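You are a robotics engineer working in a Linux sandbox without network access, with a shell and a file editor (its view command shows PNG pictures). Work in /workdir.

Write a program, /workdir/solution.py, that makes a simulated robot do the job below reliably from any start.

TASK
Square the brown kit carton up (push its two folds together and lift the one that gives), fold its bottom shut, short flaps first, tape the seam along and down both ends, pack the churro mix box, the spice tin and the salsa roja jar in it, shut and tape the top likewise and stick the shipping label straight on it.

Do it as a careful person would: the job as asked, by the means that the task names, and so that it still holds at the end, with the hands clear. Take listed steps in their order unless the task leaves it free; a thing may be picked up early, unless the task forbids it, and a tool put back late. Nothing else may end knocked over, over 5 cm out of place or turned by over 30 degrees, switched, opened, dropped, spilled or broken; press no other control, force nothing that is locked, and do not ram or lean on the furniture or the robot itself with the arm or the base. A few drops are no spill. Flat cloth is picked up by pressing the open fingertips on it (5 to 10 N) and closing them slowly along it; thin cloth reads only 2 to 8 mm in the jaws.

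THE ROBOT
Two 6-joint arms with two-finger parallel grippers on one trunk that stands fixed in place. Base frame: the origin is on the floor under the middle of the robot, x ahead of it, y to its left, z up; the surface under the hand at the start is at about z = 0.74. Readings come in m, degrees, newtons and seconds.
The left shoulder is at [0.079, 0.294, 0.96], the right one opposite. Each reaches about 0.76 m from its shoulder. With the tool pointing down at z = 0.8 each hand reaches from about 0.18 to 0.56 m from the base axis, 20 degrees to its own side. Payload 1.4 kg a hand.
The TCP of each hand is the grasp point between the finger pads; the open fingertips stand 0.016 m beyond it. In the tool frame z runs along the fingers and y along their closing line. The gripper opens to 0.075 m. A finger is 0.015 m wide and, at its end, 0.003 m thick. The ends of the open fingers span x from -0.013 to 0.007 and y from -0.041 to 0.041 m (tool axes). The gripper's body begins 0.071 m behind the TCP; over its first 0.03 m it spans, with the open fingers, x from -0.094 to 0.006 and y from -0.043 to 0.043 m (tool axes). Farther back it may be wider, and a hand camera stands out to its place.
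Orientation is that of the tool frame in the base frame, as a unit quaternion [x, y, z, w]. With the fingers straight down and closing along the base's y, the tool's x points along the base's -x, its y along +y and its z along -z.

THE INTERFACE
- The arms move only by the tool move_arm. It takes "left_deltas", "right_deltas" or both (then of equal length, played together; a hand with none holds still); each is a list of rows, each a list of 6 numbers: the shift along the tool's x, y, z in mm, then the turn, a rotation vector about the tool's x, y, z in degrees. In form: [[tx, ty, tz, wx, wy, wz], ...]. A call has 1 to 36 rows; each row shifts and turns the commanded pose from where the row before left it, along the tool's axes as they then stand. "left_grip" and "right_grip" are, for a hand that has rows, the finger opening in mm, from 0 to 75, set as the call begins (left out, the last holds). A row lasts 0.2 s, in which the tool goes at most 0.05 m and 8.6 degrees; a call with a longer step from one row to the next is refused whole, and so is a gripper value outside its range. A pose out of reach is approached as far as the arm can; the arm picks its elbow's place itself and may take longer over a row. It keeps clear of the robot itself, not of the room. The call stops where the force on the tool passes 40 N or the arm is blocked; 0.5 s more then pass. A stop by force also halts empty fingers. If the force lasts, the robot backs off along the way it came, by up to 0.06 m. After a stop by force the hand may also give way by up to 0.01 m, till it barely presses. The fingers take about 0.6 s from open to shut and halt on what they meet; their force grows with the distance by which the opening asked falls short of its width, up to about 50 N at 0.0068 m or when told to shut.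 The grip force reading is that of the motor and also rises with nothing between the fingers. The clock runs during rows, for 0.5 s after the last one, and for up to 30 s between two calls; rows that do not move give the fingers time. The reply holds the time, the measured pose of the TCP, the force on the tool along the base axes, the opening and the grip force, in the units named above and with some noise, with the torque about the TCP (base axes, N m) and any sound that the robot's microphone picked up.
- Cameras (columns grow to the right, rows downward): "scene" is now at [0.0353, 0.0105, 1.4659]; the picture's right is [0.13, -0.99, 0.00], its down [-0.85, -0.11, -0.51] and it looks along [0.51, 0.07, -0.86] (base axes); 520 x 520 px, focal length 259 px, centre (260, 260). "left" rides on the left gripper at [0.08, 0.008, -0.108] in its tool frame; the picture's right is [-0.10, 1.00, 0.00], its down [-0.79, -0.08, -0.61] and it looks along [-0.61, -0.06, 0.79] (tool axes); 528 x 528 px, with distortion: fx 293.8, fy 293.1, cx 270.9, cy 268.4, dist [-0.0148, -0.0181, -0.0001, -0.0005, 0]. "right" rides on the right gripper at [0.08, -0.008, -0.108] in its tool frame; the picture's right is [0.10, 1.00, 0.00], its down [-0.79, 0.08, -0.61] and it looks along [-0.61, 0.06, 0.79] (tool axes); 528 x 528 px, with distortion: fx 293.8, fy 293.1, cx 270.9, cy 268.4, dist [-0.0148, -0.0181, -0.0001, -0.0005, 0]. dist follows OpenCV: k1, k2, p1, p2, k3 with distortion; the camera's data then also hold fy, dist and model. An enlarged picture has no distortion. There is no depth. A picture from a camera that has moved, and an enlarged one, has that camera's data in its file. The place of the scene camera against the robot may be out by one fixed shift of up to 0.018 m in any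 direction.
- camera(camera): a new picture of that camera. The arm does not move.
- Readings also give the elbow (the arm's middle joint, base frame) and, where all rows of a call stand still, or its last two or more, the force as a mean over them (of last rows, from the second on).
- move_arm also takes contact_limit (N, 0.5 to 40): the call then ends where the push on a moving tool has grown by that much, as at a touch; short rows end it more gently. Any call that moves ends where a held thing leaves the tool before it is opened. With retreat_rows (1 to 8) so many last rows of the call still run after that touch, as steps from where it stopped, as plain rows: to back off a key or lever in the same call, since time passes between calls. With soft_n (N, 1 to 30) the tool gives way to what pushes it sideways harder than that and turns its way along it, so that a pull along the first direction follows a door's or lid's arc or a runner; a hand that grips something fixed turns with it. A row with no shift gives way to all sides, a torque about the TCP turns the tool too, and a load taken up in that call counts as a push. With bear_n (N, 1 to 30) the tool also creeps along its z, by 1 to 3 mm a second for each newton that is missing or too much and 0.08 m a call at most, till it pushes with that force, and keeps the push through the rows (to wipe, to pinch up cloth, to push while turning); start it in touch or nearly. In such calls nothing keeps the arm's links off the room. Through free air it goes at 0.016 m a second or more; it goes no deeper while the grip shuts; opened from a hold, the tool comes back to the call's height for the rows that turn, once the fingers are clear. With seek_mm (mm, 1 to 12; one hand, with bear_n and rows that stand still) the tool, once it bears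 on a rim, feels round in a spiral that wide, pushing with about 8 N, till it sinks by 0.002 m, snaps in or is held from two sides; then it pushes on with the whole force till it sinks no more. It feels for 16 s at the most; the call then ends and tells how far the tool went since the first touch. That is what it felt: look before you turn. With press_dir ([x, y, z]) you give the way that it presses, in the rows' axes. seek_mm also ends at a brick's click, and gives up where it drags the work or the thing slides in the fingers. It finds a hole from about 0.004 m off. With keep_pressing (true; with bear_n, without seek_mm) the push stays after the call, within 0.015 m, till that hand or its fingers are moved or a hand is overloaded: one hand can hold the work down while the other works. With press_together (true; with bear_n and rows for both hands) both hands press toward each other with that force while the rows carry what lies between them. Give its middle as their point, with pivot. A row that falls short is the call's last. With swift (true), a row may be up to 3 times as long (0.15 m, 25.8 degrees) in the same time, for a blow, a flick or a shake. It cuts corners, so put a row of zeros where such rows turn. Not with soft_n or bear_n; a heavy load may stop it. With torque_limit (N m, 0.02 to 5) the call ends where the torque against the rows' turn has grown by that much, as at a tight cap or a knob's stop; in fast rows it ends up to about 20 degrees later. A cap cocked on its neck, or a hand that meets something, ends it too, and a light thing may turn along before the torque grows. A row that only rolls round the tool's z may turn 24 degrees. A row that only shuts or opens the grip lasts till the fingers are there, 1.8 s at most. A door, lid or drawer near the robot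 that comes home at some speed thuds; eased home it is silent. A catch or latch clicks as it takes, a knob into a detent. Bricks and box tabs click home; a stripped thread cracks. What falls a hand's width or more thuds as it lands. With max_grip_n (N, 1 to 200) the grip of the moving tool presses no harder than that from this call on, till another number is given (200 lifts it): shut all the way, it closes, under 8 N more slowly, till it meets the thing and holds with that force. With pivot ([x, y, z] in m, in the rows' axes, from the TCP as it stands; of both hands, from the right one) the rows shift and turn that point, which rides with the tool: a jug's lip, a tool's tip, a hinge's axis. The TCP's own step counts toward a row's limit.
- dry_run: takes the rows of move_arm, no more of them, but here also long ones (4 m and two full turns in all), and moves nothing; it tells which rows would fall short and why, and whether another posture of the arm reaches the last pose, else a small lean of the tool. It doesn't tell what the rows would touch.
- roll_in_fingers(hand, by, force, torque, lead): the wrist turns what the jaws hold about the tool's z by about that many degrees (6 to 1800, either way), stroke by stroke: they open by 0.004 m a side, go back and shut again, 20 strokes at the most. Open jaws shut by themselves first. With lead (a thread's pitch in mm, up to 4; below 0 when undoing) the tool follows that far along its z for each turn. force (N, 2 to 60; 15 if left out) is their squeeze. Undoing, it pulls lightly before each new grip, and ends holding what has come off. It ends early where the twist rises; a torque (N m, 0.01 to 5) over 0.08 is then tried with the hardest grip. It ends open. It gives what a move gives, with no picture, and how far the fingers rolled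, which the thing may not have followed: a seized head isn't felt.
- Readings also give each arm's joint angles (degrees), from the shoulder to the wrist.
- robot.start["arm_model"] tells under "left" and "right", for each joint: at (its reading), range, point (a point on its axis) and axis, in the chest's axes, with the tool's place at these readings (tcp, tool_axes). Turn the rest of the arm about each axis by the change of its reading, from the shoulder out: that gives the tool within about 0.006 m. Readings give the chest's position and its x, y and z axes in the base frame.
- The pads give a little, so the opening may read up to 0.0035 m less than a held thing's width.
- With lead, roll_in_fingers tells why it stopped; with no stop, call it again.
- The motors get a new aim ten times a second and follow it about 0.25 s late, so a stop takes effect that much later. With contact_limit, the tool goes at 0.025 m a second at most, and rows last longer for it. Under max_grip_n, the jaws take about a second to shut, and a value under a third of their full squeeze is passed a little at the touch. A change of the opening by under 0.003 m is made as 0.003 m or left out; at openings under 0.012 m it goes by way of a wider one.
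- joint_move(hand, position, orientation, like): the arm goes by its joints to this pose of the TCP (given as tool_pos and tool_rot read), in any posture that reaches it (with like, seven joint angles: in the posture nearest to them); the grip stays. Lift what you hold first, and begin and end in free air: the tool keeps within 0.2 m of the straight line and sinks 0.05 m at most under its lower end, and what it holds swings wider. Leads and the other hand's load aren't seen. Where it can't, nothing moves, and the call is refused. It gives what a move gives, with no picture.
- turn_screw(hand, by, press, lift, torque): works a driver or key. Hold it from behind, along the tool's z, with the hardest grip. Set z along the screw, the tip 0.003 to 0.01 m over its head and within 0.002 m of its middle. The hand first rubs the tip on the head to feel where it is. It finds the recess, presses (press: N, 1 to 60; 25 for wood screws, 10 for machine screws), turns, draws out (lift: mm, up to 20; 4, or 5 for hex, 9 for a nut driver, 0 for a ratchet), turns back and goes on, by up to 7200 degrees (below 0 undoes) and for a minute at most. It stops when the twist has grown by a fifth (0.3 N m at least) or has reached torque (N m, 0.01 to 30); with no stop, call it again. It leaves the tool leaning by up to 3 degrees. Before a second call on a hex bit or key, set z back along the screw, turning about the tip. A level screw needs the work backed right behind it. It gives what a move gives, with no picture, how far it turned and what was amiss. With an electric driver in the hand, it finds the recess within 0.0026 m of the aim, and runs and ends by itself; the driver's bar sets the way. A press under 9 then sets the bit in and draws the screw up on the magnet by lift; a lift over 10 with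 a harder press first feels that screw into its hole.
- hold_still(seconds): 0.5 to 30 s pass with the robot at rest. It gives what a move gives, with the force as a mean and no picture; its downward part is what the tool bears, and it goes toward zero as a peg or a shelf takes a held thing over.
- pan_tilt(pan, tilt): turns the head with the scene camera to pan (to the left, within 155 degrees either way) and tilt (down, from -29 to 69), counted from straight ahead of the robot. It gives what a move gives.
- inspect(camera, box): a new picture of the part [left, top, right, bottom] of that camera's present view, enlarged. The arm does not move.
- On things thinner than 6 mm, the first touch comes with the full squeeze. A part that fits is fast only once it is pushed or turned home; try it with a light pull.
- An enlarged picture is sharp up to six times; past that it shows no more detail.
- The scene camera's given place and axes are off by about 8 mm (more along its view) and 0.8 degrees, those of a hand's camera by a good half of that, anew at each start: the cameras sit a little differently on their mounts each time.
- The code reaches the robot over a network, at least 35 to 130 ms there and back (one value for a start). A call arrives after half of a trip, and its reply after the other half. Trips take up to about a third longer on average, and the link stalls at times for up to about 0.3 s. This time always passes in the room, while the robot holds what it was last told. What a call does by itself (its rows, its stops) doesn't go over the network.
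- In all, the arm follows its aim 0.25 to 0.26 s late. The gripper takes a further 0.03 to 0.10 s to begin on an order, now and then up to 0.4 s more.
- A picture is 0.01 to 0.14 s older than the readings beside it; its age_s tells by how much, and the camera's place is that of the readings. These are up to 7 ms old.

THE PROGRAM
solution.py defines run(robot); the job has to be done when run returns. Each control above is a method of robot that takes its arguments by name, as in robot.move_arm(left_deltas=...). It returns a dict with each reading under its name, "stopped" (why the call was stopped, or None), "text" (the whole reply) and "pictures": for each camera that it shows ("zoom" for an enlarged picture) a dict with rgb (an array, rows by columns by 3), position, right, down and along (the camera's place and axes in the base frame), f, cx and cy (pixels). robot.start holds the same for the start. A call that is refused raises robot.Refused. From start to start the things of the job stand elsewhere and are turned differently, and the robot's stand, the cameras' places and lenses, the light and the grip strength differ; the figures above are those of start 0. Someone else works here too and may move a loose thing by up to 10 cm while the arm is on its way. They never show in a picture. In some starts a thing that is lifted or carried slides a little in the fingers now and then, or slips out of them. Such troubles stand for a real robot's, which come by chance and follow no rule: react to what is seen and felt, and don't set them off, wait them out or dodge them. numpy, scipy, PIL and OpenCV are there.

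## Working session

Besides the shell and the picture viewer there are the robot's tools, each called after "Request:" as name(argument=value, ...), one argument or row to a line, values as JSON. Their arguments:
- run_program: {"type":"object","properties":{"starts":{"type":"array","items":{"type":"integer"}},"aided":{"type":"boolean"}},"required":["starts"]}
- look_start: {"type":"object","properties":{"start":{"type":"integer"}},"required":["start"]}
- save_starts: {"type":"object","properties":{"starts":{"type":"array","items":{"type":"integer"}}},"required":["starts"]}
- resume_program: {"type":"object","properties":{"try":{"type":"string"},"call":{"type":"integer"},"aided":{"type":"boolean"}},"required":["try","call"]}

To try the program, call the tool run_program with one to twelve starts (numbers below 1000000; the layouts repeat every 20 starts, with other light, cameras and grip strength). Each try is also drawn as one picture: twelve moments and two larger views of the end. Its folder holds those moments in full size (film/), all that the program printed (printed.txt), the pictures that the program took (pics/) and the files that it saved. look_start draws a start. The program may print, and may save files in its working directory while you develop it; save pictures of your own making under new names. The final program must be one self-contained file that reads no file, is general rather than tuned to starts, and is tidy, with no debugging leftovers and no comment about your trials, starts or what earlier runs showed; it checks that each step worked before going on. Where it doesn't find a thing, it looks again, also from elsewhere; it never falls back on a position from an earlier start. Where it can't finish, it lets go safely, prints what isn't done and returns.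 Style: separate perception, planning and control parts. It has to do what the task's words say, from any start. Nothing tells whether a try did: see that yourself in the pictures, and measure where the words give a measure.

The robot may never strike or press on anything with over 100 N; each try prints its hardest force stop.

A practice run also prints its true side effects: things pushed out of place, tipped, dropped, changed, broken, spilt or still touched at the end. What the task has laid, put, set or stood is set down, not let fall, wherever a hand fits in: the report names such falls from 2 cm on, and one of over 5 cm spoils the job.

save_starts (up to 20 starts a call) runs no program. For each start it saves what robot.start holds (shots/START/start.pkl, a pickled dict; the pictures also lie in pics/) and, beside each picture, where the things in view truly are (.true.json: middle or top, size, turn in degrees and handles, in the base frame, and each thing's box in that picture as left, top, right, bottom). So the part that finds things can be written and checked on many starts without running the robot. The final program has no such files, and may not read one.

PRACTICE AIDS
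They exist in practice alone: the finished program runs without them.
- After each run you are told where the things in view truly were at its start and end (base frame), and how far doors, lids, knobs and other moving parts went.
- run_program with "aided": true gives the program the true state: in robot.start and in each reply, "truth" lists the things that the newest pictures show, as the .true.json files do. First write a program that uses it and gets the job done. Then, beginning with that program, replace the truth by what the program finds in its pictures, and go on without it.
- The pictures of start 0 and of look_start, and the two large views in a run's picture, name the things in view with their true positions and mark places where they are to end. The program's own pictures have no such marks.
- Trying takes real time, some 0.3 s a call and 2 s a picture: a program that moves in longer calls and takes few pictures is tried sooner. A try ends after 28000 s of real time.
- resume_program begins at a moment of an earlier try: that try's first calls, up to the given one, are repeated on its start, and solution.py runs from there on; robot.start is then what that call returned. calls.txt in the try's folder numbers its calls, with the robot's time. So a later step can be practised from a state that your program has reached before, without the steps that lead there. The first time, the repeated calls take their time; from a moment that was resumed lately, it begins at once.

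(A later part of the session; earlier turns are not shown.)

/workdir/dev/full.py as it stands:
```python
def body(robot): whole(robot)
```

Request:
run_program(
  starts=[0,1,2,5,12,13,14,15,16,17,18,19],
  aided=true,
)

```text
start 0: the program ran to its end; ended at 196 s after 148 calls; force stops 3, the hardest at 40 N; side effects: none; picture: runs/035_start0/film.png
truly, at the start (base frame, m): brown kit carton middle [0.371, -0.08, 0.742], turned -73.0 degrees; churro mix box middle [0.433, 0.207, 0.759], turned 23.0 degrees; brown kit carton inside top [0.328, -0.093, 0.818], turned -73.0 degrees; spice tin middle [0.299, 0.126, 0.756], turned 25.0 degrees; salsa roja jar middle [0.494, 0.386, 0.76], turned -111.0 degrees; shipping label middle [0.582, 0.175, 0.815], turned -97.0 degrees; brown kit carton left bottom flap middle [0.28, -0.071, 0.748], turned to 0.0 degrees (shut 90.0, open 0.0); brown kit carton left wall middle [0.361, -0.047, 0.748], turned to 2.0 degrees (shut 90.0, open 0.0); brown kit carton front bottom flap middle [0.286, -0.106, 0.742], turned to 0.0 degrees (shut 90.0, open 0.0); brown kit carton left top flap middle [0.442, -0.022, 0.748], turned to 0.0 degrees (shut 90.0, open 0.0); brown kit carton front top flap middle [0.456, -0.055, 0.742], turned to 0.0 degrees (shut 90.0, open 0.0); brown kit carton back wall middle [0.414, -0.224, 0.751], turned to 178.0 degrees (shut 90.0, open 0.0); brown kit carton back bottom flap middle [0.329, -0.249, 0.751], turned to 0.0 degrees (shut 90.0, open 0.0); brown kit carton back top flap middle [0.499, -0.198, 0.751], turned to 0.0 degrees (shut 90.0, open 0.0); label feeder middle [0.608, 0.171, 0.777], turned -97.0 degrees; red tape gun middle [0.436, -0.404, 0.769],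 turned 0.0 degrees
truly, at the end (base frame, m): brown kit carton middle [0.354, -0.074, 0.742], turned -75.0 degrees; churro mix box middle [0.39, 0.431, 0.759], turned 31.0 degrees; brown kit carton inside top [0.311, -0.085, 0.818], turned -75.0 degrees; spice tin middle [0.27, 0.431, 0.756], turned 1.0 degrees; salsa roja jar middle [0.494, 0.386, 0.76], turned -111.0 degrees; shipping label middle [0.582, 0.175, 0.815], turned -97.0 degrees; red tape gun middle [0.44, -0.405, 0.769], turned 0.0 degrees; brown kit carton right bottom flap middle [0.319, -0.274, 0.744], turned to 0.0 degrees (shut 90.0, open 0.0); brown kit carton back bottom flap middle [0.306, -0.241, 0.751], turned to 0.3 degrees (shut 90.0, open 0.0); brown kit carton right wall middle [0.401, -0.253, 0.744], turned to 2.0 degrees (shut 90.0, open 0.0); brown kit carton back wall middle [0.392, -0.219, 0.751], turned to 178.0 degrees (shut 90.0, open 0.0)
truly, parts that move: brown kit carton left bottom flap turns from 90 (shut) to 0 (open) degrees: 0 at the start, 0 to 0.1 on the way, 0.1 at the end; brown kit carton left wall turns from 90 (shut) to 0 (open) degrees: 2 at the start, 2 to 2.1 on the way, 2 at the end; brown kit carton front bottom flap turns from 90 (shut) to 0 (open) degrees: 0 at the start, 0 to 0.1 on the way, 0.1 at the end; brown kit carton left top flap turns from 90 (shut) to 0 (open) degrees: 0 at the start, 0 to 0.1 on the way, 0.1 at the end; brown kit carton front top flap turns from 90 (shut) to 0 (open) degrees: 0 at the start, 0 to 0.1 on the way, 0.1 at the end; brown kit carton back wall turns from 90 (shut) to 0 (open) degrees: 178 at the start, 177.9 to 178 on the way, 178 at the end; brown kit carton back bottom flap turns from 90 (shut) to 0 (open) degrees: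 0 at the start, 0 to 0.3 on the way, 0.3 at the end; brown kit carton back top flap turns from 90 (shut) to 0 (open) degrees: 0 at the start, 0 to 0.3 on the way, 0.3 at the end

start 1: the program ran to its end; ended at 266 s after 167 calls; force stops 0; side effects: tk carton on the floor; picture: runs/035_start1/film.png
truly, at the start (base frame, m): brown kit carton middle [0.501, -0.141, 0.742], turned -88.0 degrees; churro mix box middle [0.502, 0.069, 0.759], turned 76.0 degrees; brown kit carton inside top [0.456, -0.143, 0.818], turned -88.0 degrees; spice tin middle [0.408, 0.051, 0.756], turned -102.0 degrees; salsa roja jar middle [0.453, 0.182, 0.76], turned 157.0 degrees; shipping label middle [0.615, 0.09, 0.815], turned -77.0 degrees; brown kit carton left bottom flap middle [0.415, -0.11, 0.748], turned to 0.0 degrees (shut 90.0, open 0.0); brown kit carton front bottom flap middle [0.412, -0.145, 0.742], turned to 0.0 degrees (shut 90.0, open 0.0); brown kit carton back bottom flap middle [0.418, -0.295, 0.751], turned to 0.0 degrees (shut 90.0, open 0.0); brown kit carton left wall middle [0.5, -0.106, 0.748], turned to 2.0 degrees (shut 90.0, open 0.0); brown kit carton back wall middle [0.507, -0.291, 0.751], turned to 178.0 degrees (shut 90.0, open 0.0); brown kit carton left top flap middle [0.584, -0.103, 0.748], turned to 0.0 degrees (shut 90.0, open 0.0); brown kit carton front top flap middle [0.59, -0.138, 0.742], turned to 0.0 degrees (shut 90.0, open 0.0); brown kit carton back top flap middle [0.596, -0.287, 0.751], turned to 0.0 degrees (shut 90.0, open 0.0); folded teal t-shirt middle [0.526, 0.688, 0.791], turned -90.0 degrees; folded teal t-shirt middle [0.528, 0.695, 0.771], turned -89.0 degrees
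truly, at the end (base frame, m): brown kit carton middle [0.082, -0.719, 0.114], turned 129.0 degrees; churro mix box middle [0.513, 0.349, 0.759], turned 90.0 degrees; brown kit carton inside top [-0.001, -0.688, 0.113], turned 129.0 degrees; spice tin middle [0.335, 0.365, 0.756], turned -90.0 degrees; salsa roja jar middle [0.446, 0.385, 0.76], turned -121.0 degrees; shipping label middle [0.615, 0.09, 0.815], turned -77.0 degrees; folded teal t-shirt middle [0.526, 0.688, 0.791], turned -90.0 degrees; folded teal t-shirt middle [0.528, 0.695, 0.771], turned -89.0 degrees; red tape gun middle [0.339, -0.857, 0.769], turned 35.0 degrees; folded teal t-shirt middle [0.516, 0.689, 0.75], turned -91.0 degrees
truly, parts that move: brown kit carton left bottom flap turns from 90 (shut) to 0 (open) degrees: 0 at the start, -6.7 to 7.4 on the way, -6.7 at the end; brown kit carton front bottom flap turns from 90 (shut) to 0 (open) degrees: 0 at the start, -2.5 to 0.5 on the way, -1.3 at the end; brown kit carton back bottom flap turns from 90 (shut) to 0 (open) degrees: 0 at the start, 0 to 54.4 on the way, 54.4 at the end; brown kit carton left wall turns from 90 (shut) to 0 (open) degrees: 2 at the start, 2 to 135 on the way, 98.1 at the end; brown kit carton back wall turns from 90 (shut) to 0 (open) degrees: 178 at the start, 45 to 178 on the way, 81.9 at the end; brown kit carton left top flap turns from 90 (shut) to 0 (open) degrees: 0 at the start, 0 to 3.9 on the way, 0.3 at the end; brown kit carton front top flap turns from 90 (shut) to 0 (open) degrees: 0 at the start, -1.1 to 20.1 on the way, 20.1 at the end; brown kit carton back top flap turns from 90 (shut) to 0 (open) degrees: 0 at the start, -2.7 to 1.1 on the way, -2.7 at the end

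start 2: the program ran to its end; ended at 350 s after 257 calls; force stops 0; side effects: tk label feed is still touched; tk carton back bottom is still touched; tk carton right bottom is still touched; picture: runs/035_start2/film.png
truly, at the start (base frame, m): brown kit carton middle [0.5, -0.18, 0.742], turned -90.0 degrees; churro mix box middle [0.492, 0.045, 0.759], turned -94.0 degrees; brown kit carton inside top [0.455, -0.18, 0.818], turned -90.0 degrees; spice tin middle [0.384, 0.017, 0.756], turned -20.0 degrees; salsa roja jar middle [0.474, 0.177, 0.76], turned 121.0 degrees; shipping label middle [0.615, 0.075, 0.815], turned -90.0 degrees; brown kit carton left bottom flap middle [0.415, -0.145, 0.748], turned to 0.0 degrees (shut 90.0, open 0.0); brown kit carton front bottom flap middle [0.411, -0.18, 0.742], turned to 0.0 degrees (shut 90.0, open 0.0); brown kit carton left wall middle [0.5, -0.145, 0.748], turned to 2.0 degrees (shut 90.0, open 0.0); brown kit carton back bottom flap middle [0.411, -0.33, 0.751], turned to 0.0 degrees (shut 90.0, open 0.0); brown kit carton back wall middle [0.5, -0.33, 0.751], turned to 178.0 degrees (shut 90.0, open 0.0); brown kit carton left top flap middle [0.585, -0.145, 0.748], turned to 0.0 degrees (shut 90.0, open 0.0); brown kit carton front top flap middle [0.589, -0.18, 0.742], turned to 0.0 degrees (shut 90.0, open 0.0); folded teal t-shirt middle [0.526, 0.638, 0.791], turned -90.0 degrees; folded teal t-shirt middle [0.528, 0.645, 0.771], turned -89.0 degrees; folded teal t-shirt middle [0.516, 0.639, 0.75], turned -91.0 degrees
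truly, at the end (base frame, m): churro mix box middle [0.577, 0.265, 0.759], turned -91.0 degrees; spice tin middle [0.377, 0.309, 0.756], turned 0.0 degrees; salsa roja jar middle [0.475, 0.305, 0.76], turned -147.0 degrees; shipping label middle [0.616, 0.077, 0.815], turned -89.0 degrees; label feeder middle [0.642, 0.078, 0.777], turned -89.0 degrees; brown kit carton left top flap middle [0.375, -0.005, 0.812], turned to 0.9 degrees (shut 90.0, open 0.0); carton leaflet middle [0.839, -0.275, 0.873], turned -90.0 degrees; brown kit carton back top flap middle [0.372, -0.157, 0.875], turned to 1.5 degrees (shut 90.0, open 0.0); brown kit carton right top flap middle [0.372, -0.227, 0.81], turned to 0.2 degrees (shut 90.0, open 0.0); brown kit carton left wall middle [0.291, -0.003, 0.805], turned to 56.8 degrees (shut 90.0, open 0.0); folded teal t-shirt middle [0.526, 0.638, 0.791], turned -90.0 degrees; brown kit carton back wall middle [0.283, -0.156, 0.868], turned to 123.2 degrees (shut 90.0, open 0.0); folded teal t-shirt middle [0.528, 0.645, 0.771], turned -89.0 degrees; brown kit carton right wall middle [0.288, -0.226, 0.803], turned to 56.8 degrees (shut 90.0, open 0.0); folded teal t-shirt middle [0.516, 0.639, 0.75], turned -91.0 degrees
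truly, parts that move: brown kit carton left bottom flap turns from 90 (shut) to 0 (open) degrees: 0 at the start, 0 to 0 on the way, 0 at the end; brown kit carton front bottom flap turns from 90 (shut) to 0 (open) degrees: 0 at the start, 0 to 0.1 on the way, 0.1 at the end; brown kit carton left wall turns from 90 (shut) to 0 (open) degrees: 2 at the start, 2 to 135 on the way, 56.8 at the end; brown kit carton back bottom flap turns from 90 (shut) to 0 (open) degrees: 0 at the start, -0.5 to 1 on the way, -0.5 at the end; brown kit carton back wall turns from 90 (shut) to 0 (open) degrees: 178 at the start, 45 to 178 on the way, 123.2 at the end; brown kit carton left top flap turns from 90 (shut) to 0 (open) degrees: 0 at the start, 0 to 3.7 on the way, 0.9 at the end; brown kit carton front top flap turns from 90 (shut) to 0 (open) degrees: 0 at the start, 0 to 4.9 on the way, 0.9 at the end; brown kit carton back top flap turns from 90 (shut) to 0 (open) degrees: 0 at the start, -2.6 to 7.4 on the way, 1.5 at the end

start 5: the program ran to its end; ended at 256 s after 182 calls; force stops 0; side effects: none; picture: runs/035_start5/film.png
truly, at the start (base frame, m): brown kit carton middle [0.519, -0.215, 0.742], turned -65.0 degrees; churro mix box middle [0.548, 0.012, 0.759], turned -87.0 degrees; brown kit carton inside top [0.479, -0.234, 0.818], turned -65.0 degrees; spice tin middle [0.464, 0.018, 0.756], turned 96.0 degrees; salsa roja jar middle [0.495, 0.112, 0.76], turned -10.0 degrees; shipping label middle [0.707, 0.005, 0.815], turned -63.0 degrees; brown kit carton left bottom flap middle [0.427, -0.22, 0.748], turned to 0.0 degrees (shut 90.0, open 0.0); brown kit carton front bottom flap middle [0.439, -0.253, 0.742], turned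 to 0.0 degrees (shut 90.0, open 0.0); brown kit carton left wall middle [0.504, -0.184, 0.748], turned to 2.0 degrees (shut 90.0, open 0.0); brown kit carton back bottom flap middle [0.503, -0.389, 0.751], turned to 0.0 degrees (shut 90.0, open 0.0); brown kit carton back wall middle [0.583, -0.351, 0.751], turned to 178.0 degrees (shut 90.0, open 0.0); folded teal t-shirt middle [0.576, 0.588, 0.791], turned -90.0 degrees; brown kit carton left top flap middle [0.581, -0.147, 0.748], turned to 0.0 degrees (shut 90.0, open 0.0); folded teal t-shirt middle [0.578, 0.595, 0.771], turned -89.0 degrees; brown kit carton front top flap middle [0.599, -0.177, 0.742], turned to 0.0 degrees (shut 90.0, open 0.0); folded teal t-shirt middle [0.566, 0.589, 0.75], turned -91.0 degrees
truly, at the end (base frame, m): brown kit carton middle [0.422, -0.104, 0.742], turned -69.0 degrees; churro mix box middle [0.652, 0.221, 0.759], turned -59.0 degrees; brown kit carton inside top [0.38, -0.121, 0.818], turned -69.0 degrees; spice tin middle [0.412, 0.242, 0.756], turned 91.0 degrees; salsa roja jar middle [0.564, 0.26, 0.76], turned 96.0 degrees; shipping label middle [0.707, 0.005, 0.815], turned -63.0 degrees; brown kit carton right bottom flap middle [0.41, -0.307, 0.744], turned to -0.0 degrees (shut 90.0, open 0.0); brown kit carton back bottom flap middle [0.394, -0.276, 0.751], turned to 0.0 degrees (shut 90.0, open 0.0); folded teal t-shirt middle [0.576, 0.588, 0.791], turned -90.0 degrees; folded teal t-shirt middle [0.578, 0.595, 0.771], turned -89.0 degrees
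truly, parts that move: brown kit carton left bottom flap turns from 90 (shut) to 0 (open) degrees: 0 at the start, 0 to 0 on the way, 0 at the end; brown kit carton front bottom flap turns from 90 (shut) to 0 (open) degrees: 0 at the start, 0 to 0 on the way, 0 at the end; brown kit carton left wall turns from 90 (shut) to 0 (open) degrees: 2 at the start, 2 to 2 on the way, 2 at the end; brown kit carton back bottom flap turns from 90 (shut) to 0 (open) degrees: 0 at the start, 0 to 0 on the way, 0 at the end; brown kit carton back wall turns from 90 (shut) to 0 (open) degrees: 178 at the start, 178 to 178 on the way, 178 at the end; brown kit carton left top flap turns from 90 (shut) to 0 (open) degrees: 0 at the start, 0 to 0 on the way, 0 at the end; brown kit carton front top flap turns from 90 (shut) to 0 (open) degrees: 0 at the start, 0 to 0 on the way, 0 at the end; brown kit carton back top flap turns from 90 (shut) to 0 (open) degrees: 0 at the start, 0 to 0 on the way, 0 at the end

start 12: the program ran to its end; ended at 229 s after 146 calls; force stops 0; side effects: none; picture: runs/035_start12/film.png
truly, at the start (base frame, m): brown kit carton middle [0.539, -0.244, 0.742], turned -101.0 degrees; churro mix box middle [0.434, 0.19, 0.759], turned 75.0 degrees; brown kit carton inside top [0.495, -0.236, 0.818], turned -101.0 degrees; spice tin middle [0.4, 0.024, 0.756], turned -73.0 degrees; salsa roja jar middle [0.496, -0.046, 0.76], turned 109.0 degrees; shipping label middle [0.557, 0.145, 0.815], turned -63.0 degrees; brown kit carton left bottom flap middle [0.462, -0.194, 0.748], turned to 0.0 degrees (shut 90.0, open 0.0); folded teal t-shirt middle [0.476, 0.638, 0.791], turned -90.0 degrees; brown kit carton front bottom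 flap middle [0.452, -0.227, 0.742], turned to 0.0 degrees (shut 90.0, open 0.0); folded teal t-shirt middle [0.478, 0.645, 0.771], turned -89.0 degrees; folded teal t-shirt middle [0.466, 0.639, 0.75], turned -91.0 degrees; brown kit carton back bottom flap middle [0.423, -0.375, 0.751], turned to 0.0 degrees (shut 90.0, open 0.0); brown kit carton left wall middle [0.546, -0.21, 0.748], turned to 2.0 degrees (shut 90.0, open 0.0); brown kit carton back wall middle [0.51, -0.392, 0.751], turned to 178.0 degrees (shut 90.0, open 0.0); label feeder middle [0.58, 0.157, 0.777], turned -63.0 degrees; brown kit carton left top flap middle [0.629, -0.226, 0.748], turned to 0.0 degrees (shut 90.0, open 0.0)
truly, at the end (base frame, m): brown kit carton middle [0.425, -0.048, 0.742], turned -92.0 degrees; churro mix box middle [0.364, 0.314, 0.759], turned 0.0 degrees; spice tin middle [0.562, 0.293, 0.756], turned -57.0 degrees; salsa roja jar middle [0.631, 0.31, 0.76], turned -159.0 degrees; shipping label middle [0.557, 0.145, 0.815], turned -63.0 degrees; folded teal t-shirt middle [0.476, 0.638, 0.791], turned -90.0 degrees; folded teal t-shirt middle [0.478, 0.645, 0.771], turned -89.0 degrees; folded teal t-shirt middle [0.466, 0.639, 0.75], turned -91.0 degrees; brown kit carton right bottom flap middle [0.335, -0.157, 0.818], turned to -0.0 degrees (shut 90.0, open 0.0)
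truly, parts that move: brown kit carton left bottom flap turns from 90 (shut) to 0 (open) degrees: 0 at the start, 0 to 0 on the way, 0 at the end; brown kit carton front bottom flap turns from 90 (shut) to 0 (open) degrees: 0 at the start, 0 to 0.4 on the way, 0.4 at the end; brown kit carton back bottom flap turns from 90 (shut) to 0 (open) degrees: 0 at the start, 0 to 0.2 on the way, 0.2 at the end; brown kit carton left wall turns from 90 (shut) to 0 (open) degrees: 2 at the start, 2 to 135 on the way, 104.3 at the end; brown kit carton back wall turns from 90 (shut) to 0 (open) degrees: 178 at the start, 45 to 178 on the way, 75.7 at the end; brown kit carton left top flap turns from 90 (shut) to 0 (open) degrees: 0 at the start, 0 to 0.9 on the way, 0.9 at the end; brown kit carton right bottom flap turns from 90 (shut) to 0 (open) degrees: -0 at the start, -0 to -0 on the way, -0 at the end; brown kit carton front top flap turns from 90 (shut) to 0 (open) degrees: 0 at the start, 0 to 5.4 on the way, 4.8 at the end

start 13: the program ran to its end; ended at 540 s after 356 calls; force stops 0; side effects: none; picture: runs/035_start13/film.png
truly, at the start (base frame, m): brown kit carton middle [0.428, -0.062, 0.742], turned -79.0 degrees; churro mix box middle [0.413, 0.149, 0.759], turned 168.0 degrees; brown kit carton inside top [0.384, -0.071, 0.818], turned -79.0 degrees; spice tin middle [0.62, -0.015, 0.756], turned -162.0 degrees; salsa roja jar middle [0.449, 0.26, 0.76], turned -92.0 degrees; shipping label middle [0.623, 0.169, 0.815], turned -91.0 degrees; brown kit carton left bottom flap middle [0.338, -0.044, 0.748], turned to 0.0 degrees (shut 90.0, open 0.0); brown kit carton front bottom flap middle [0.34, -0.079, 0.742], turned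 to 0.0 degrees (shut 90.0, open 0.0); brown kit carton left wall middle [0.421, -0.028, 0.748], turned to 2.0 degrees (shut 90.0, open 0.0); brown kit carton back bottom flap middle [0.368, -0.226, 0.751], turned to 0.0 degrees (shut 90.0, open 0.0); brown kit carton back wall middle [0.456, -0.21, 0.751], turned to 178.0 degrees (shut 90.0, open 0.0); brown kit carton left top flap middle [0.505, -0.012, 0.748], turned to 0.0 degrees (shut 90.0, open 0.0); brown kit carton front top flap middle [0.515, -0.046, 0.742], turned to 0.0 degrees (shut 90.0, open 0.0); brown kit carton back top flap middle [0.543, -0.193, 0.751], turned to 0.0 degrees (shut 90.0, open 0.0); label feeder middle [0.649, 0.168, 0.777], turned -91.0 degrees
truly, at the end (base frame, m): churro mix box middle [0.333, 0.409, 0.759], turned -177.0 degrees; spice tin middle [0.637, -0.01, 0.756], turned -170.0 degrees; salsa roja jar middle [0.442, 0.405, 0.76], turned -2.0 degrees; shipping label middle [0.624, 0.169, 0.815], turned -91.0 degrees; brown kit carton left bottom flap middle [0.302, 0.249, 0.812], turned to -0.0 degrees (shut 90.0, open 0.0); brown kit carton left wall middle [0.379, 0.284, 0.812], turned to 63.3 degrees (shut 90.0, open 0.0); brown kit carton left top flap middle [0.456, 0.319, 0.811], turned to 1.1 degrees (shut 90.0, open 0.0); folded teal t-shirt middle [0.476, 0.738, 0.791], turned -90.0 degrees; red tape gun middle [0.52, -0.474, 0.769], turned -6.0 degrees; folded teal t-shirt middle [0.478, 0.745, 0.771], turned -89.0 degrees; folded teal t-shirt middle [0.466, 0.739, 0.75], turned -91.0 degrees
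truly, parts that move: brown kit carton left bottom flap turns from 90 (shut) to 0 (open) degrees: 0 at the start, 0 to 0 on the way, -0 at the end; brown kit carton front bottom flap turns from 90 (shut) to 0 (open) degrees: 0 at the start, 0 to 1.7 on the way, 1.2 at the end; brown kit carton left wall turns from 90 (shut) to 0 (open) degrees: 2 at the start, 2 to 135 on the way, 63.3 at the end; brown kit carton back bottom flap turns from 90 (shut) to 0 (open) degrees: 0 at the start, 0 to 4.7 on the way, 1.3 at the end; brown kit carton back wall turns from 90 (shut) to 0 (open) degrees: 178 at the start, 45 to 178 on the way, 116.7 at the end; brown kit carton left top flap turns from 90 (shut) to 0 (open) degrees: 0 at the start, 0 to 3.5 on the way, 1.1 at the end; brown kit carton front top flap turns from 90 (shut) to 0 (open) degrees: 0 at the start, 0 to 5.3 on the way, 0.7 at the end; brown kit carton back top flap turns from 90 (shut) to 0 (open) degrees: 0 at the start, -0.8 to 5.9 on the way, 0.9 at the end

start 14: the program ran to its end; ended at 469 s after 332 calls; force stops 0; side effects: none; picture: runs/035_start14/film.png
truly, at the start (base frame, m): brown kit carton middle [0.493, -0.214, 0.742], turned -102.0 degrees; churro mix box middle [0.503, 0.04, 0.759], turned -87.0 degrees; brown kit carton inside top [0.449, -0.204, 0.818], turned -102.0 degrees; spice tin middle [0.406, -0.012, 0.756], turned 44.0 degrees; salsa roja jar middle [0.563, 0.156, 0.76], turned 148.0 degrees; shipping label middle [0.645, 0.026, 0.815], turned -86.0 degrees; brown kit carton left bottom flap middle [0.417, -0.161, 0.748], turned to 0.0 degrees (shut 90.0, open 0.0); brown kit carton front bottom flap middle [0.406, -0.195, 0.742],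 turned to 0.0 degrees (shut 90.0, open 0.0); brown kit carton back bottom flap middle [0.374, -0.341, 0.751], turned to 0.0 degrees (shut 90.0, open 0.0); brown kit carton left wall middle [0.5, -0.179, 0.748], turned to 2.0 degrees (shut 90.0, open 0.0); brown kit carton back wall middle [0.461, -0.36, 0.751], turned to 178.0 degrees (shut 90.0, open 0.0); folded teal t-shirt middle [0.526, 0.638, 0.791], turned -90.0 degrees; folded teal t-shirt middle [0.528, 0.645, 0.771], turned -89.0 degrees; brown kit carton left top flap middle [0.583, -0.197, 0.748], turned to 0.0 degrees (shut 90.0, open 0.0); folded teal t-shirt middle [0.516, 0.639, 0.75], turned -91.0 degrees; brown kit carton front top flap middle [0.58, -0.233, 0.742], turned to 0.0 degrees (shut 90.0, open 0.0)
truly, at the end (base frame, m): brown kit carton middle [0.412, -0.102, 0.742], turned -99.0 degrees; churro mix box middle [0.512, 0.234, 0.759], turned -66.0 degrees; spice tin middle [0.369, 0.288, 0.756], turned 30.0 degrees; salsa roja jar middle [0.558, 0.306, 0.76], turned -135.0 degrees; shipping label middle [0.645, 0.026, 0.815], turned -86.0 degrees; brown kit carton right bottom flap middle [0.306, -0.239, 0.806], turned to -0.0 degrees (shut 90.0, open 0.0); folded teal t-shirt middle [0.526, 0.638, 0.791], turned -90.0 degrees; brown kit carton right wall middle [0.39, -0.252, 0.806], turned to 57.9 degrees (shut 90.0, open 0.0); brown kit carton back bottom flap middle [0.313, -0.168, 0.872], turned to 0.4 degrees (shut 90.0, open 0.0); folded teal t-shirt middle [0.528, 0.645, 0.771], turned -89.0 degrees; folded teal t-shirt middle [0.516, 0.639, 0.75], turned -91.0 degrees; brown kit carton back wall middle [0.401, -0.181, 0.873], turned to 122.1 degrees (shut 90.0, open 0.0);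 red tape gun middle [0.512, -0.635, 0.769], turned -8.0 degrees
truly, parts that move: brown kit carton left bottom flap turns from 90 (shut) to 0 (open) degrees: 0 at the start, 0 to 0.1 on the way, 0.1 at the end; brown kit carton front bottom flap turns from 90 (shut) to 0 (open) degrees: 0 at the start, 0 to 0.2 on the way, 0.2 at the end; brown kit carton back bottom flap turns from 90 (shut) to 0 (open) degrees: 0 at the start, 0 to 0.4 on the way, 0.4 at the end; brown kit carton left wall turns from 90 (shut) to 0 (open) degrees: 2 at the start, 2 to 135 on the way, 57.9 at the end; brown kit carton back wall turns from 90 (shut) to 0 (open) degrees: 178 at the start, 45 to 178 on the way, 122.1 at the end; brown kit carton left top flap turns from 90 (shut) to 0 (open) degrees: 0 at the start, 0 to 0 on the way, 0 at the end; brown kit carton front top flap turns from 90 (shut) to 0 (open) degrees: 0 at the start, 0 to 1 on the way, 1 at the end; brown kit carton right bottom flap turns from 90 (shut) to 0 (open) degrees: -0 at the start, -0 to -0 on the way, -0 at the end

start 15: the program ran to its end; ended at 504 s after 349 calls; force stops 0; side effects: none; picture: runs/035_start15/film.png
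truly, at the start (base frame, m): brown kit carton middle [0.521, -0.097, 0.742], turned -78.0 degrees; churro mix box middle [0.412, 0.131, 0.759], turned 161.0 degrees; brown kit carton inside top [0.477, -0.105, 0.818], turned -78.0 degrees; spice tin middle [0.328, -0.004, 0.756], turned 58.0 degrees; salsa roja jar middle [0.371, 0.331, 0.76], turned -150.0 degrees; shipping label middle [0.504, 0.276, 0.815], turned -87.0 degrees; brown kit carton left bottom flap middle [0.431, -0.079, 0.748], turned to 0.0 degrees (shut 90.0, open 0.0); brown kit carton front bottom flap middle [0.434, -0.114, 0.742], turned to 0.0 degrees (shut 90.0, open 0.0); label feeder middle [0.53, 0.277, 0.777], turned -87.0 degrees; brown kit carton left wall middle [0.514, -0.062, 0.748], turned to 2.0 degrees (shut 90.0, open 0.0); brown kit carton back bottom flap middle [0.464, -0.261, 0.751], turned to 0.0 degrees (shut 90.0, open 0.0); brown kit carton left top flap middle [0.597, -0.045, 0.748], turned to 0.0 degrees (shut 90.0, open 0.0); brown kit carton back wall middle [0.551, -0.243, 0.751], turned to 178.0 degrees (shut 90.0, open 0.0); brown kit carton front top flap middle [0.608, -0.079, 0.742], turned to 0.0 degrees (shut 90.0, open 0.0)
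truly, at the end (base frame, m): brown kit carton middle [0.374, 0.115, 0.885], turned -20.0 degrees; churro mix box middle [0.325, 0.256, 0.759], turned 120.0 degrees; spice tin middle [0.306, 0.377, 0.756], turned 90.0 degrees; salsa roja jar middle [0.371, 0.331, 0.76], turned -150.0 degrees; shipping label middle [0.504, 0.276, 0.815], turned -87.0 degrees; brown kit carton left bottom flap middle [0.353, 0.227, 0.86], turned to 0.4 degrees (shut 90.0, open 0.0); brown kit carton front bottom flap middle [0.402, 0.194, 0.914], turned to 0.6 degrees (shut 90.0, open 0.0); red tape gun middle [0.499, -0.494, 0.769], turned 29.0 degrees; folded teal t-shirt middle [0.476, 0.738, 0.791], turned -90.0 degrees; folded teal t-shirt middle [0.478, 0.745, 0.771], turned -89.0 degrees; folded teal t-shirt middle [0.466, 0.739, 0.75], turned -91.0 degrees
truly, parts that move: brown kit carton left bottom flap turns from 90 (shut) to 0 (open) degrees: 0 at the start, -1 to 5.7 on the way, 0.4 at the end; brown kit carton front bottom flap turns from 90 (shut) to 0 (open) degrees: 0 at the start, -4.1 to 0.8 on the way, 0.6 at the end; brown kit carton left wall turns from 90 (shut) to 0 (open) degrees: 2 at the start, 2 to 135 on the way, 44.5 at the end; brown kit carton back bottom flap turns from 90 (shut) to 0 (open) degrees: 0 at the start, -1.6 to 2.2 on the way, 2.2 at the end; brown kit carton left top flap turns from 90 (shut) to 0 (open) degrees: 0 at the start, 0 to 2.7 on the way, 1.1 at the end; brown kit carton back wall turns from 90 (shut) to 0 (open) degrees: 178 at the start, 45 to 178 on the way, 134.8 at the end; brown kit carton front top flap turns from 90 (shut) to 0 (open) degrees: 0 at the start, -5.3 to 3.8 on the way, 0.6 at the end; brown kit carton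 right bottom flap turns from 90 (shut) to 0 (open) degrees: -0 at the start, -2.9 to 1.8 on the way, 0.5 at the end

start 16: the program ran to its end; ended at 164 s after 101 calls; force stops 0; side effects: none; picture: runs/035_start16/film.png
truly, at the start (base frame, m): brown kit carton middle [0.528, -0.083, 0.742], turned -94.0 degrees; churro mix box middle [0.439, 0.095, 0.759], turned 136.0 degrees; brown kit carton inside top [0.483, -0.08, 0.818], turned -94.0 degrees; spice tin middle [0.568, 0.252, 0.756], turned -12.0 degrees; salsa roja jar middle [0.424, 0.303, 0.76], turned 141.0 degrees; shipping label middle [0.665, 0.175, 0.815], turned -90.0 degrees; brown kit carton front bottom flap middle [0.439, -0.077, 0.742], turned to 0.0 degrees (shut 90.0, open 0.0); brown kit carton left bottom flap middle [0.445, -0.042, 0.748], turned to 0.0 degrees (shut 90.0, open 0.0); brown kit carton back bottom flap middle [0.429, -0.226, 0.751], turned to 0.0 degrees (shut 90.0, open 0.0); brown kit carton left wall middle [0.53, -0.048, 0.748], turned to 2.0 degrees (shut 90.0, open 0.0); brown kit carton back wall middle [0.518, -0.232, 0.751], turned to 178.0 degrees (shut 90.0, open 0.0); brown kit carton left top flap middle [0.615, -0.053, 0.748], turned to 0.0 degrees (shut 90.0, open 0.0); brown kit carton front top flap middle [0.616, -0.089, 0.742], turned to 0.0 degrees (shut 90.0, open 0.0); brown kit carton back top flap middle [0.606, -0.238, 0.751], turned to 0.0 degrees (shut 90.0, open 0.0); folded teal t-shirt middle [0.576, 0.738, 0.791], turned -90.0 degrees
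truly, at the end (base frame, m): brown kit carton middle [0.477, -0.023, 0.742], turned -85.0 degrees; churro mix box middle [0.505, 0.385, 0.759], turned 150.0 degrees; spice tin middle [0.568, 0.252, 0.756], turned -12.0 degrees; salsa roja jar middle [0.424, 0.303, 0.76], turned 141.0 degrees; shipping label middle [0.665, 0.175, 0.815], turned -90.0 degrees
truly, parts that move: brown kit carton front bottom flap turns from 90 (shut) to 0 (open) degrees: 0 at the start, 0 to 0.2 on the way, 0.1 at the end; brown kit carton left bottom flap turns from 90 (shut) to 0 (open) degrees: 0 at the start, 0 to 0.1 on the way, 0.1 at the end; brown kit carton back bottom flap turns from 90 (shut) to 0 (open) degrees: 0 at the start, 0 to 0.4 on the way, 0.4 at the end; brown kit carton left wall turns from 90 (shut) to 0 (open) degrees: 2 at the start, 2 to 135 on the way, 92.6 at the end; brown kit carton back wall turns from 90 (shut) to 0 (open) degrees: 178 at the start, 45 to 178 on the way, 87.4 at the end; brown kit carton left top flap turns from 90 (shut) to 0 (open) degrees: 0 at the start, 0 to 2.4 on the way, 1 at the end; brown kit carton front top flap turns from 90 (shut) to 0 (open) degrees: 0 at the start, 0 to 5.3 on the way, 5.3 at the end; brown kit carton back top flap turns from 90 (shut) to 0 (open) degrees: 0 at the start, 0 to 5.4 on the way, 5.4 at the end

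start 17: the program ran to its end; ended at 179 s after 114 calls; force stops 0; side effects: none; picture: runs/035_start17/film.png
truly, at the start (base frame, m): brown kit carton middle [0.5, -0.03, 0.742], turned -90.0 degrees; churro mix box middle [0.505, 0.356, 0.759], turned 114.0 degrees; brown kit carton inside top [0.455, -0.03, 0.818], turned -90.0 degrees; spice tin middle [0.481, 0.23, 0.756], turned 21.0 degrees; salsa roja jar middle [0.365, 0.351, 0.76], turned 12.0 degrees; shipping label middle [0.615, 0.225, 0.815], turned -90.0 degrees; brown kit carton front bottom flap middle [0.411, -0.03, 0.742], turned to 0.0 degrees (shut 90.0, open 0.0); brown kit carton left bottom flap middle [0.415, 0.005, 0.748], turned to 0.0 degrees (shut 90.0, open 0.0); brown kit carton back bottom flap middle [0.411, -0.18, 0.751], turned to 0.0 degrees (shut 90.0, open 0.0); brown kit carton right bottom flap middle [0.415, -0.215, 0.744], turned to -0.0 degrees (shut 90.0, open 0.0); brown kit carton left wall middle [0.5, 0.005, 0.748], turned to 2.0 degrees (shut 90.0, open 0.0); brown kit carton back wall middle [0.5, -0.18, 0.751], turned to 178.0 degrees (shut 90.0, open 0.0); label feeder middle [0.641, 0.225, 0.777], turned -90.0 degrees; brown kit carton left top flap middle [0.585, 0.005, 0.748], turned to 0.0 degrees (shut 90.0, open 0.0); brown kit carton front top flap middle [0.589, -0.03, 0.742], turned to 0.0 degrees (shut 90.0, open 0.0); brown kit carton back top flap middle [0.589, -0.18, 0.751], turned to 0.0 degrees (shut 90.0, open 0.0)
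truly, at the end (base frame, m): brown kit carton middle [0.43, -0.038, 0.742], turned -76.0 degrees; churro mix box middle [0.502, 0.418, 0.759], turned 121.0 degrees; spice tin middle [0.38, 0.456, 0.756], turned 1.0 degrees; salsa roja jar middle [0.365, 0.351, 0.76], turned 12.0 degrees; shipping label middle [0.615, 0.225, 0.815], turned -90.0 degrees; red tape gun middle [0.529, -0.441, 0.769], turned 10.0 degrees; brown kit carton right bottom flap middle [0.377, -0.175, 0.818], turned to 0.0 degrees (shut 90.0, open 0.0)
truly, parts that move: brown kit carton front bottom flap turns from 90 (shut) to 0 (open) degrees: 0 at the start, 0 to 1.2 on the way, 0.7 at the end; brown kit carton left bottom flap turns from 90 (shut) to 0 (open) degrees: 0 at the start, 0 to 0.7 on the way, 0.7 at the end; brown kit carton back bottom flap turns from 90 (shut) to 0 (open) degrees: 0 at the start, 0 to 0.3 on the way, 0.3 at the end; brown kit carton right bottom flap turns from 90 (shut) to 0 (open) degrees: -0 at the start, -0 to -0 on the way, 0 at the end; brown kit carton left wall turns from 90 (shut) to 0 (open) degrees: 2 at the start, 2 to 135 on the way, 84.5 at the end; brown kit carton back wall turns from 90 (shut) to 0 (open) degrees: 178 at the start, 45 to 178 on the way, 95.5 at the end; brown kit carton left top flap turns from 90 (shut) to 0 (open) degrees: 0 at the start, 0 to 9 on the way, 1.2 at the end; brown kit carton front top flap turns from 90 (shut) to 0 (open) degrees: 0 at the start, 0 to 0.8 on the way, 0.6 at the end

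start 18: the program ran to its end; ended at 487 s after 334 calls; force stops 0; side effects: none; picture: runs/035_start18/film.png
truly, at the start (base frame, m): churro mix box middle [0.471, 0.006, 0.759], turned -125.0 degrees; brown kit carton inside top [0.469, -0.237, 0.818], turned -89.0 degrees; spice tin middle [0.329, -0.042, 0.756], turned -69.0 degrees; salsa roja jar middle [0.477, 0.128, 0.76], turned 176.0 degrees; shipping label middle [0.619, 0.025, 0.815], turned -70.0 degrees; brown kit carton left bottom flap middle [0.427, -0.203, 0.748], turned to 0.0 degrees (shut 90.0, open 0.0); brown kit carton front bottom flap middle [0.424, -0.238, 0.742], turned to 0.0 degrees (shut 90.0, open 0.0); folded teal t-shirt middle [0.476, 0.588, 0.791], turned -90.0 degrees; brown kit carton back bottom flap middle [0.428, -0.388, 0.751], turned to 0.0 degrees (shut 90.0, open 0.0); brown kit carton left wall middle [0.512, -0.201, 0.748], turned to 2.0 degrees (shut 90.0, open 0.0); folded teal t-shirt middle [0.478, 0.595, 0.771], turned -89.0 degrees; folded teal t-shirt middle [0.466, 0.589, 0.75], turned -91.0 degrees; brown kit carton back wall middle [0.517, -0.386, 0.751], turned to 178.0 degrees (shut 90.0, open 0.0); brown kit carton left top flap middle [0.597, -0.199, 0.748], turned to 0.0 degrees (shut 90.0, open 0.0); brown kit carton front top flap middle [0.602, -0.234, 0.742], turned to 0.0 degrees (shut 90.0, open 0.0); brown kit carton back top flap middle [0.605, -0.384, 0.751], turned to 0.0 degrees (shut 90.0, open 0.0)
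truly, at the end (base frame, m): brown kit carton middle [0.409, 0.168, 0.868], turned -44.0 degrees; churro mix box middle [0.297, 0.213, 0.759], turned -89.0 degrees; shipping label middle [0.619, 0.025, 0.815], turned -70.0 degrees; folded teal t-shirt middle [0.476, 0.588, 0.791], turned -90.0 degrees; folded teal t-shirt middle [0.478, 0.595, 0.771], turned -89.0 degrees; folded teal t-shirt middle [0.466, 0.589, 0.75], turned -91.0 degrees; red tape gun middle [0.458, -0.675, 0.769], turned 25.0 degrees; brown kit carton front bottom flap middle [0.466, 0.234, 0.88], turned to -0.8 degrees (shut 90.0, open 0.0)
truly, parts that move: brown kit carton left bottom flap turns from 90 (shut) to 0 (open) degrees: 0 at the start, -2.2 to 6.8 on the way, 1 at the end; brown kit carton front bottom flap turns from 90 (shut) to 0 (open) degrees: 0 at the start, -0.8 to 5.2 on the way, -0.8 at the end; brown kit carton back bottom flap turns from 90 (shut) to 0 (open) degrees: 0 at the start, 0 to 0.3 on the way, 0.3 at the end; brown kit carton left wall turns from 90 (shut) to 0 (open) degrees: 2 at the start, 2 to 135 on the way, 48.6 at the end; brown kit carton back wall turns from 90 (shut) to 0 (open) degrees: 178 at the start, 45 to 178 on the way, 131.4 at the end; brown kit carton left top flap turns from 90 (shut) to 0 (open) degrees: 0 at the start, 0 to 4.2 on the way, 0.8 at the end; brown kit carton front top flap turns from 90 (shut) to 0 (open) degrees: 0 at the start, -1.2 to 1.3 on the way, 0.2 at the end; brown kit carton back top flap turns from 90 (shut) to 0 (open) degrees: 0 at the start, -1.3 to 2.7 on the way, 0.9 at the end

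start 19: the program ran to its end; ended at 314 s after 216 calls; force stops 0; side effects: none; picture: runs/035_start19/film.png
truly, at the start (base frame, m): brown kit carton middle [0.433, -0.093, 0.742], turned -79.0 degrees; churro mix box middle [0.362, 0.206, 0.759], turned 82.0 degrees; brown kit carton inside top [0.389, -0.102, 0.818], turned -79.0 degrees; spice tin middle [0.42, 0.36, 0.756], turned -111.0 degrees; salsa roja jar middle [0.578, 0.046, 0.76], turned -90.0 degrees; shipping label middle [0.558, 0.185, 0.815], turned -77.0 degrees; brown kit carton left bottom flap middle [0.343, -0.075, 0.748], turned to 0.0 degrees (shut 90.0, open 0.0); brown kit carton front bottom flap middle [0.346, -0.11, 0.742], turned to 0.0 degrees (shut 90.0, open 0.0); brown kit carton left wall middle [0.427, -0.059, 0.748], turned to 2.0 degrees (shut 90.0, open 0.0); brown kit carton back bottom flap middle [0.374, -0.257, 0.751], turned to 0.0 degrees (shut 90.0, open 0.0); brown kit carton back wall middle [0.461, -0.241, 0.751], turned to 178.0 degrees (shut 90.0, open 0.0); brown kit carton left top flap middle [0.51, -0.043, 0.748], turned to 0.0 degrees (shut 90.0, open 0.0); label feeder middle [0.584, 0.191, 0.777], turned -77.0 degrees; brown kit carton front top flap middle [0.52, -0.077, 0.742], turned to 0.0 degrees (shut 90.0, open 0.0); brown kit carton back top flap middle [0.548, -0.224, 0.751], turned to 0.0 degrees (shut 90.0, open 0.0)
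truly, at the end (base frame, m): brown kit carton middle [0.468, 0.025, 0.742], turned -154.0 degrees; churro mix box middle [0.317, 0.362, 0.759], turned 91.0 degrees; brown kit carton inside top [0.448, 0.066, 0.818], turned -154.0 degrees; spice tin middle [0.42, 0.36, 0.756], turned -111.0 degrees; salsa roja jar middle [0.607, 0.064, 0.76], turned -87.0 degrees; shipping label middle [0.558, 0.185, 0.815], turned -77.0 degrees; folded teal t-shirt middle [0.426, 0.738, 0.791], turned -90.0 degrees; red tape gun middle [0.465, -0.495, 0.769], turned 3.0 degrees; folded teal t-shirt middle [0.428, 0.745, 0.771], turned -89.0 degrees; folded teal t-shirt middle [0.416, 0.739, 0.75], turned -91.0 degrees
truly, parts that move: brown kit carton left bottom flap turns from 90 (shut) to 0 (open) degrees: 0 at the start, 0 to 0.4 on the way, 0.4 at the end; brown kit carton front bottom flap turns from 90 (shut) to 0 (open) degrees: 0 at the start, 0 to 2 on the way, 1.2 at the end; brown kit carton left wall turns from 90 (shut) to 0 (open) degrees: 2 at the start, 2 to 135 on the way, 47.4 at the end; brown kit carton back bottom flap turns from 90 (shut) to 0 (open) degrees: 0 at the start, 0 to 5.7 on the way, 1.5 at the end; brown kit carton back wall turns from 90 (shut) to 0 (open) degrees: 178 at the start, 45 to 178 on the way, 132.6 at the end; brown kit carton left top flap turns from 90 (shut) to 0 (open) degrees: 0 at the start, 0 to 0.8 on the way, 0.7 at the end; brown kit carton front top flap turns from 90 (shut) to 0 (open) degrees: 0 at the start, 0 to 5.1 on the way, 1 at the end; brown kit carton back top flap turns from 90 (shut) to 0 (open) degrees: 0 at the start, 0 to 11.8 on the way, 1.6 at the end
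```

```bash
cd /workdir
for s in 12 16 17 2; do echo "== $s"; grep -E 'see|FAIL|DONE' runs/035_start$s/log.txt | cut -c1-150 | head -14; done
```

```text
== 12
[22 32s] DONE 0 finding the things
[69 105s]  see slide_flat/expect_carton 0.75 lying [530 -242 -101] c2 [0 0 0 0] err [-9 2 0] c2 [0 -0 0 0]
[74 114s]  see square_up/slide_flat 0.76 lying [380 -94 -95] c2 [0 0 0 0] err [-10 2 0] c2 [0 -0 0 0]
[76 118s]  see break_open/expect_carton 0.82 lying [380 -94 -95] c2 [0 0 0 0] err [-10 2 0] c2 [0 -0 0 0]
[86 137s]  see square_up/square 0.70 lying [383 -88 -100] c90 [0 0 0 0] err [-12 -1 0] c89 [0 -0 0 0]
[86 137s] DONE 1 squaring the carton
[88 140s]  see turn/expect_carton 0.71 lying [384 -84 -99] c89 [0 0 0 0] err [-11 3 1] c89 [0 -0 0 0]
[94 150s]  see stand_up/turn 0.04 on its op [314 -198 -104] c91 [2 -0 -0 -0] err [-53 -85 -3] c103 [0 -0 0 0]
[96 153s]  see stand_up/turn 0.62 lying [412 -48 -96] c89 [0 0 0 0] err [-12 3 1] c103 [0 -0 0 0]
[96 153s] FAIL _run_code/whole/stand_up/turn the carton did not turn
[98 155s]  see whole/recover 0.60 lying [412 -48 -96] c89 [0 0 0 0] err [-12 3 1] c103 [0 -0 0 0]
[100 159s]  see turn/expect_carton 0.67 lying [412 -47 -96] c89 [0 0 0 0] err [-12 4 1] c89 [0 -0 0 0]
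[106 168s]  see stand_up/turn 0.73 lying [401 -75 -92] c93 [0 0 0 0] err [-2 0 1] c93 [0 -0 0 0]
[106 168s] FAIL _run_code/whole/stand_up/turn the carton did not turn
== 16
[21 20s] DONE 0 finding the things
[36 57s]  see slide_flat/expect_carton 0.85 lying [523 -76 -94] c2 [0 0 0 0] err [-5 7 0] c2 [0 -0 0 0]
[41 64s]  see square_up/slide_flat 0.99 lying [441 -30 -94] c2 [0 0 0 0] err [-87 53 0] c2 [0 -0 0 0]
[43 67s]  see break_open/expect_carton 0.99 lying [441 -30 -94] c2 [0 0 0 0] err [-87 53 0] c2 [0 -0 0 0]
[53 87s]  see square_up/square 0.84 lying [443 -30 -97] c89 [0 0 0 0] err [-4 6 0] c89 [0 0 0 -0]
[53 87s] DONE 1 squaring the carton
[55 91s]  see turn/expect_carton 0.87 lying [443 -30 -97] c89 [0 0 0 0] err [-4 6 0] c89 [0 0 0 -0]
[61 100s]  see stand_up/turn 0.34 lying [413 -56 -99] c92 [0 0 0 0] err [0 8 1] c93 [0 -0 0 0]
[63 104s]  see stand_up/turn 0.80 lying [453 -20 -87] c89 [0 0 0 0] err [-5 6 0] c93 [0 -0 0 0]
[63 104s] FAIL _run_code/whole/stand_up/turn the carton did not turn
[65 105s]  see whole/recover 0.76 lying [453 -20 -87] c89 [0 0 0 0] err [-5 6 0] c93 [0 -0 0 0]
[67 110s]  see turn/expect_carton 0.77 lying [453 -20 -87] c89 [0 0 0 0] err [-5 6 0] c89 [0 -0 0 0]
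[73 119s]  see stand_up/turn 0.39 lying [434 -72 -88] c91 [0 0 0 0] err [3 -10 1] c84 [-0 0 0 0]
[75 123s]  see stand_up/turn 0.62 lying [472 6 -89] c89 [0 0 0 0] err [-6 6 1] c84 [-0 0 0 0]
== 17
[24 36s] DONE 0 finding the things
[49 73s]  see slide_flat/expect_carton 0.87 lying [495 -35 -91] c2 [0 0 0 0] err [-5 -5 -1] c2 [0 -0 0 0]
[54 80s]  see square_up/slide_flat 0.95 lying [466 25 -92] c2 [0 0 0 0] err [-2 -6 -0] c2 [0 -0 0 0]
[56 83s]  see break_open/expect_carton 0.96 lying [466 25 -92] c2 [0 0 0 0] err [-2 -6 -0] c2 [0 -0 0 0]
[66 103s]  see square_up/square 0.64 lying [462 23 -94] c89 [0 0 0 0] err [-1 -6 -0] c89 [1 -0 0 0]
[66 103s] DONE 1 squaring the carton
[68 106s]  see turn/expect_carton 0.67 lying [462 24 -94] c89 [0 0 0 0] err [-1 -5 -0] c89 [1 -0 0 0]
[74 115s]  see stand_up/turn 0.66 lying [441 -26 -92] c89 [0 0 0 0] err [-7 -24 -0] c82 [1 -0 0 1]
[74 115s] FAIL _run_code/whole/stand_up/turn the carton did not turn
[78 121s]  see whole/recover 0.78 lying [441 -28 -92] c90 [0 0 0 0] err [-7 -26 -0] c82 [1 -0 0 1]
[80 126s]  see turn/expect_carton 0.78 lying [441 -28 -92] c90 [0 0 0 0] err [-7 -26 -0] c82 [1 -0 0 1]
[86 135s]  see stand_up/turn 0.27 on its op [392 -26 -83] c86 [0 -2 -1 5] err [-49 -15 -0] c73 [1 -0 0 1]
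[88 138s]  see stand_up/turn 0.53 lying [479 38 -86] c88 [0 0 0 0] err [-5 -6 -0] c73 [1 -0 0 1]
[88 138s] FAIL _run_code/whole/stand_up/turn the carton did not turn
== 2
[21 18s] DONE 0 finding the things
[58 89s]  see slide_flat/expect_carton 0.82 lying [492 -178 -90] c2 [0 0 0 0] err [-8 2 0] c2 [0 -0 0 0]
[63 97s]  see square_up/slide_flat 0.98 lying [395 -118 -99] c2 [0 0 0 0] err [-9 0 1] c2 [0 -0 0 0]
[65 100s]  see break_open/expect_carton 0.98 lying [395 -117 -99] c2 [0 0 0 0] err [-9 1 1] c2 [0 -0 0 0]
[75 119s]  see square_up/square 0.69 lying [391 -112 -102] c89 [0 0 0 0] err [-10 -0 1] c89 [0 -0 0 0]
[75 119s] DONE 1 squaring the carton
[77 122s]  see turn/expect_carton 0.64 lying [391 -112 -102] c89 [0 0 0 0] err [-10 0 1] c89 [0 -0 0 0]
[83 131s]  see stand_up/turn 0.35 lying [358 -181 -105] c87 [0 0 0 0] err [-9 -44 1] c70 [0 -0 0 0]
[85 135s]  see stand_up/turn 0.18 on its op [306 -150 -105] c85 [-0 -1 -4 7] err [-61 -13 1] c70 [0 -0 0 0]
[85 135s] DONE 2 standing it bottom up
[98 150s]  see fold_short_flaps/expect_carton 0.29 on its op [308 -142 -105] c89 [-4 -6 -3 3] err [-59 -5 1] c65 [0 -0 0 0]
[114 175s]  see seal/fold_short_flaps 0.25 on its op [298 -180 -105] c90 [92 92 -1 -1] err [-69 -43 1] c62 [0 -0 0 0]
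[116 178s]  see seal/fold_short_flaps 0.21 on its op [298 -181 -105] c89 [89 90 -2 12] err [-69 -44 1] c62 [0 -0 0 0]
[118 182s]  see shut_long_flaps/expect_carton 0.11 on its op [303 -183 -100] c93 [90 82 -3 3] err [-64 -46 6] c62 [0 -0 0 0]
```

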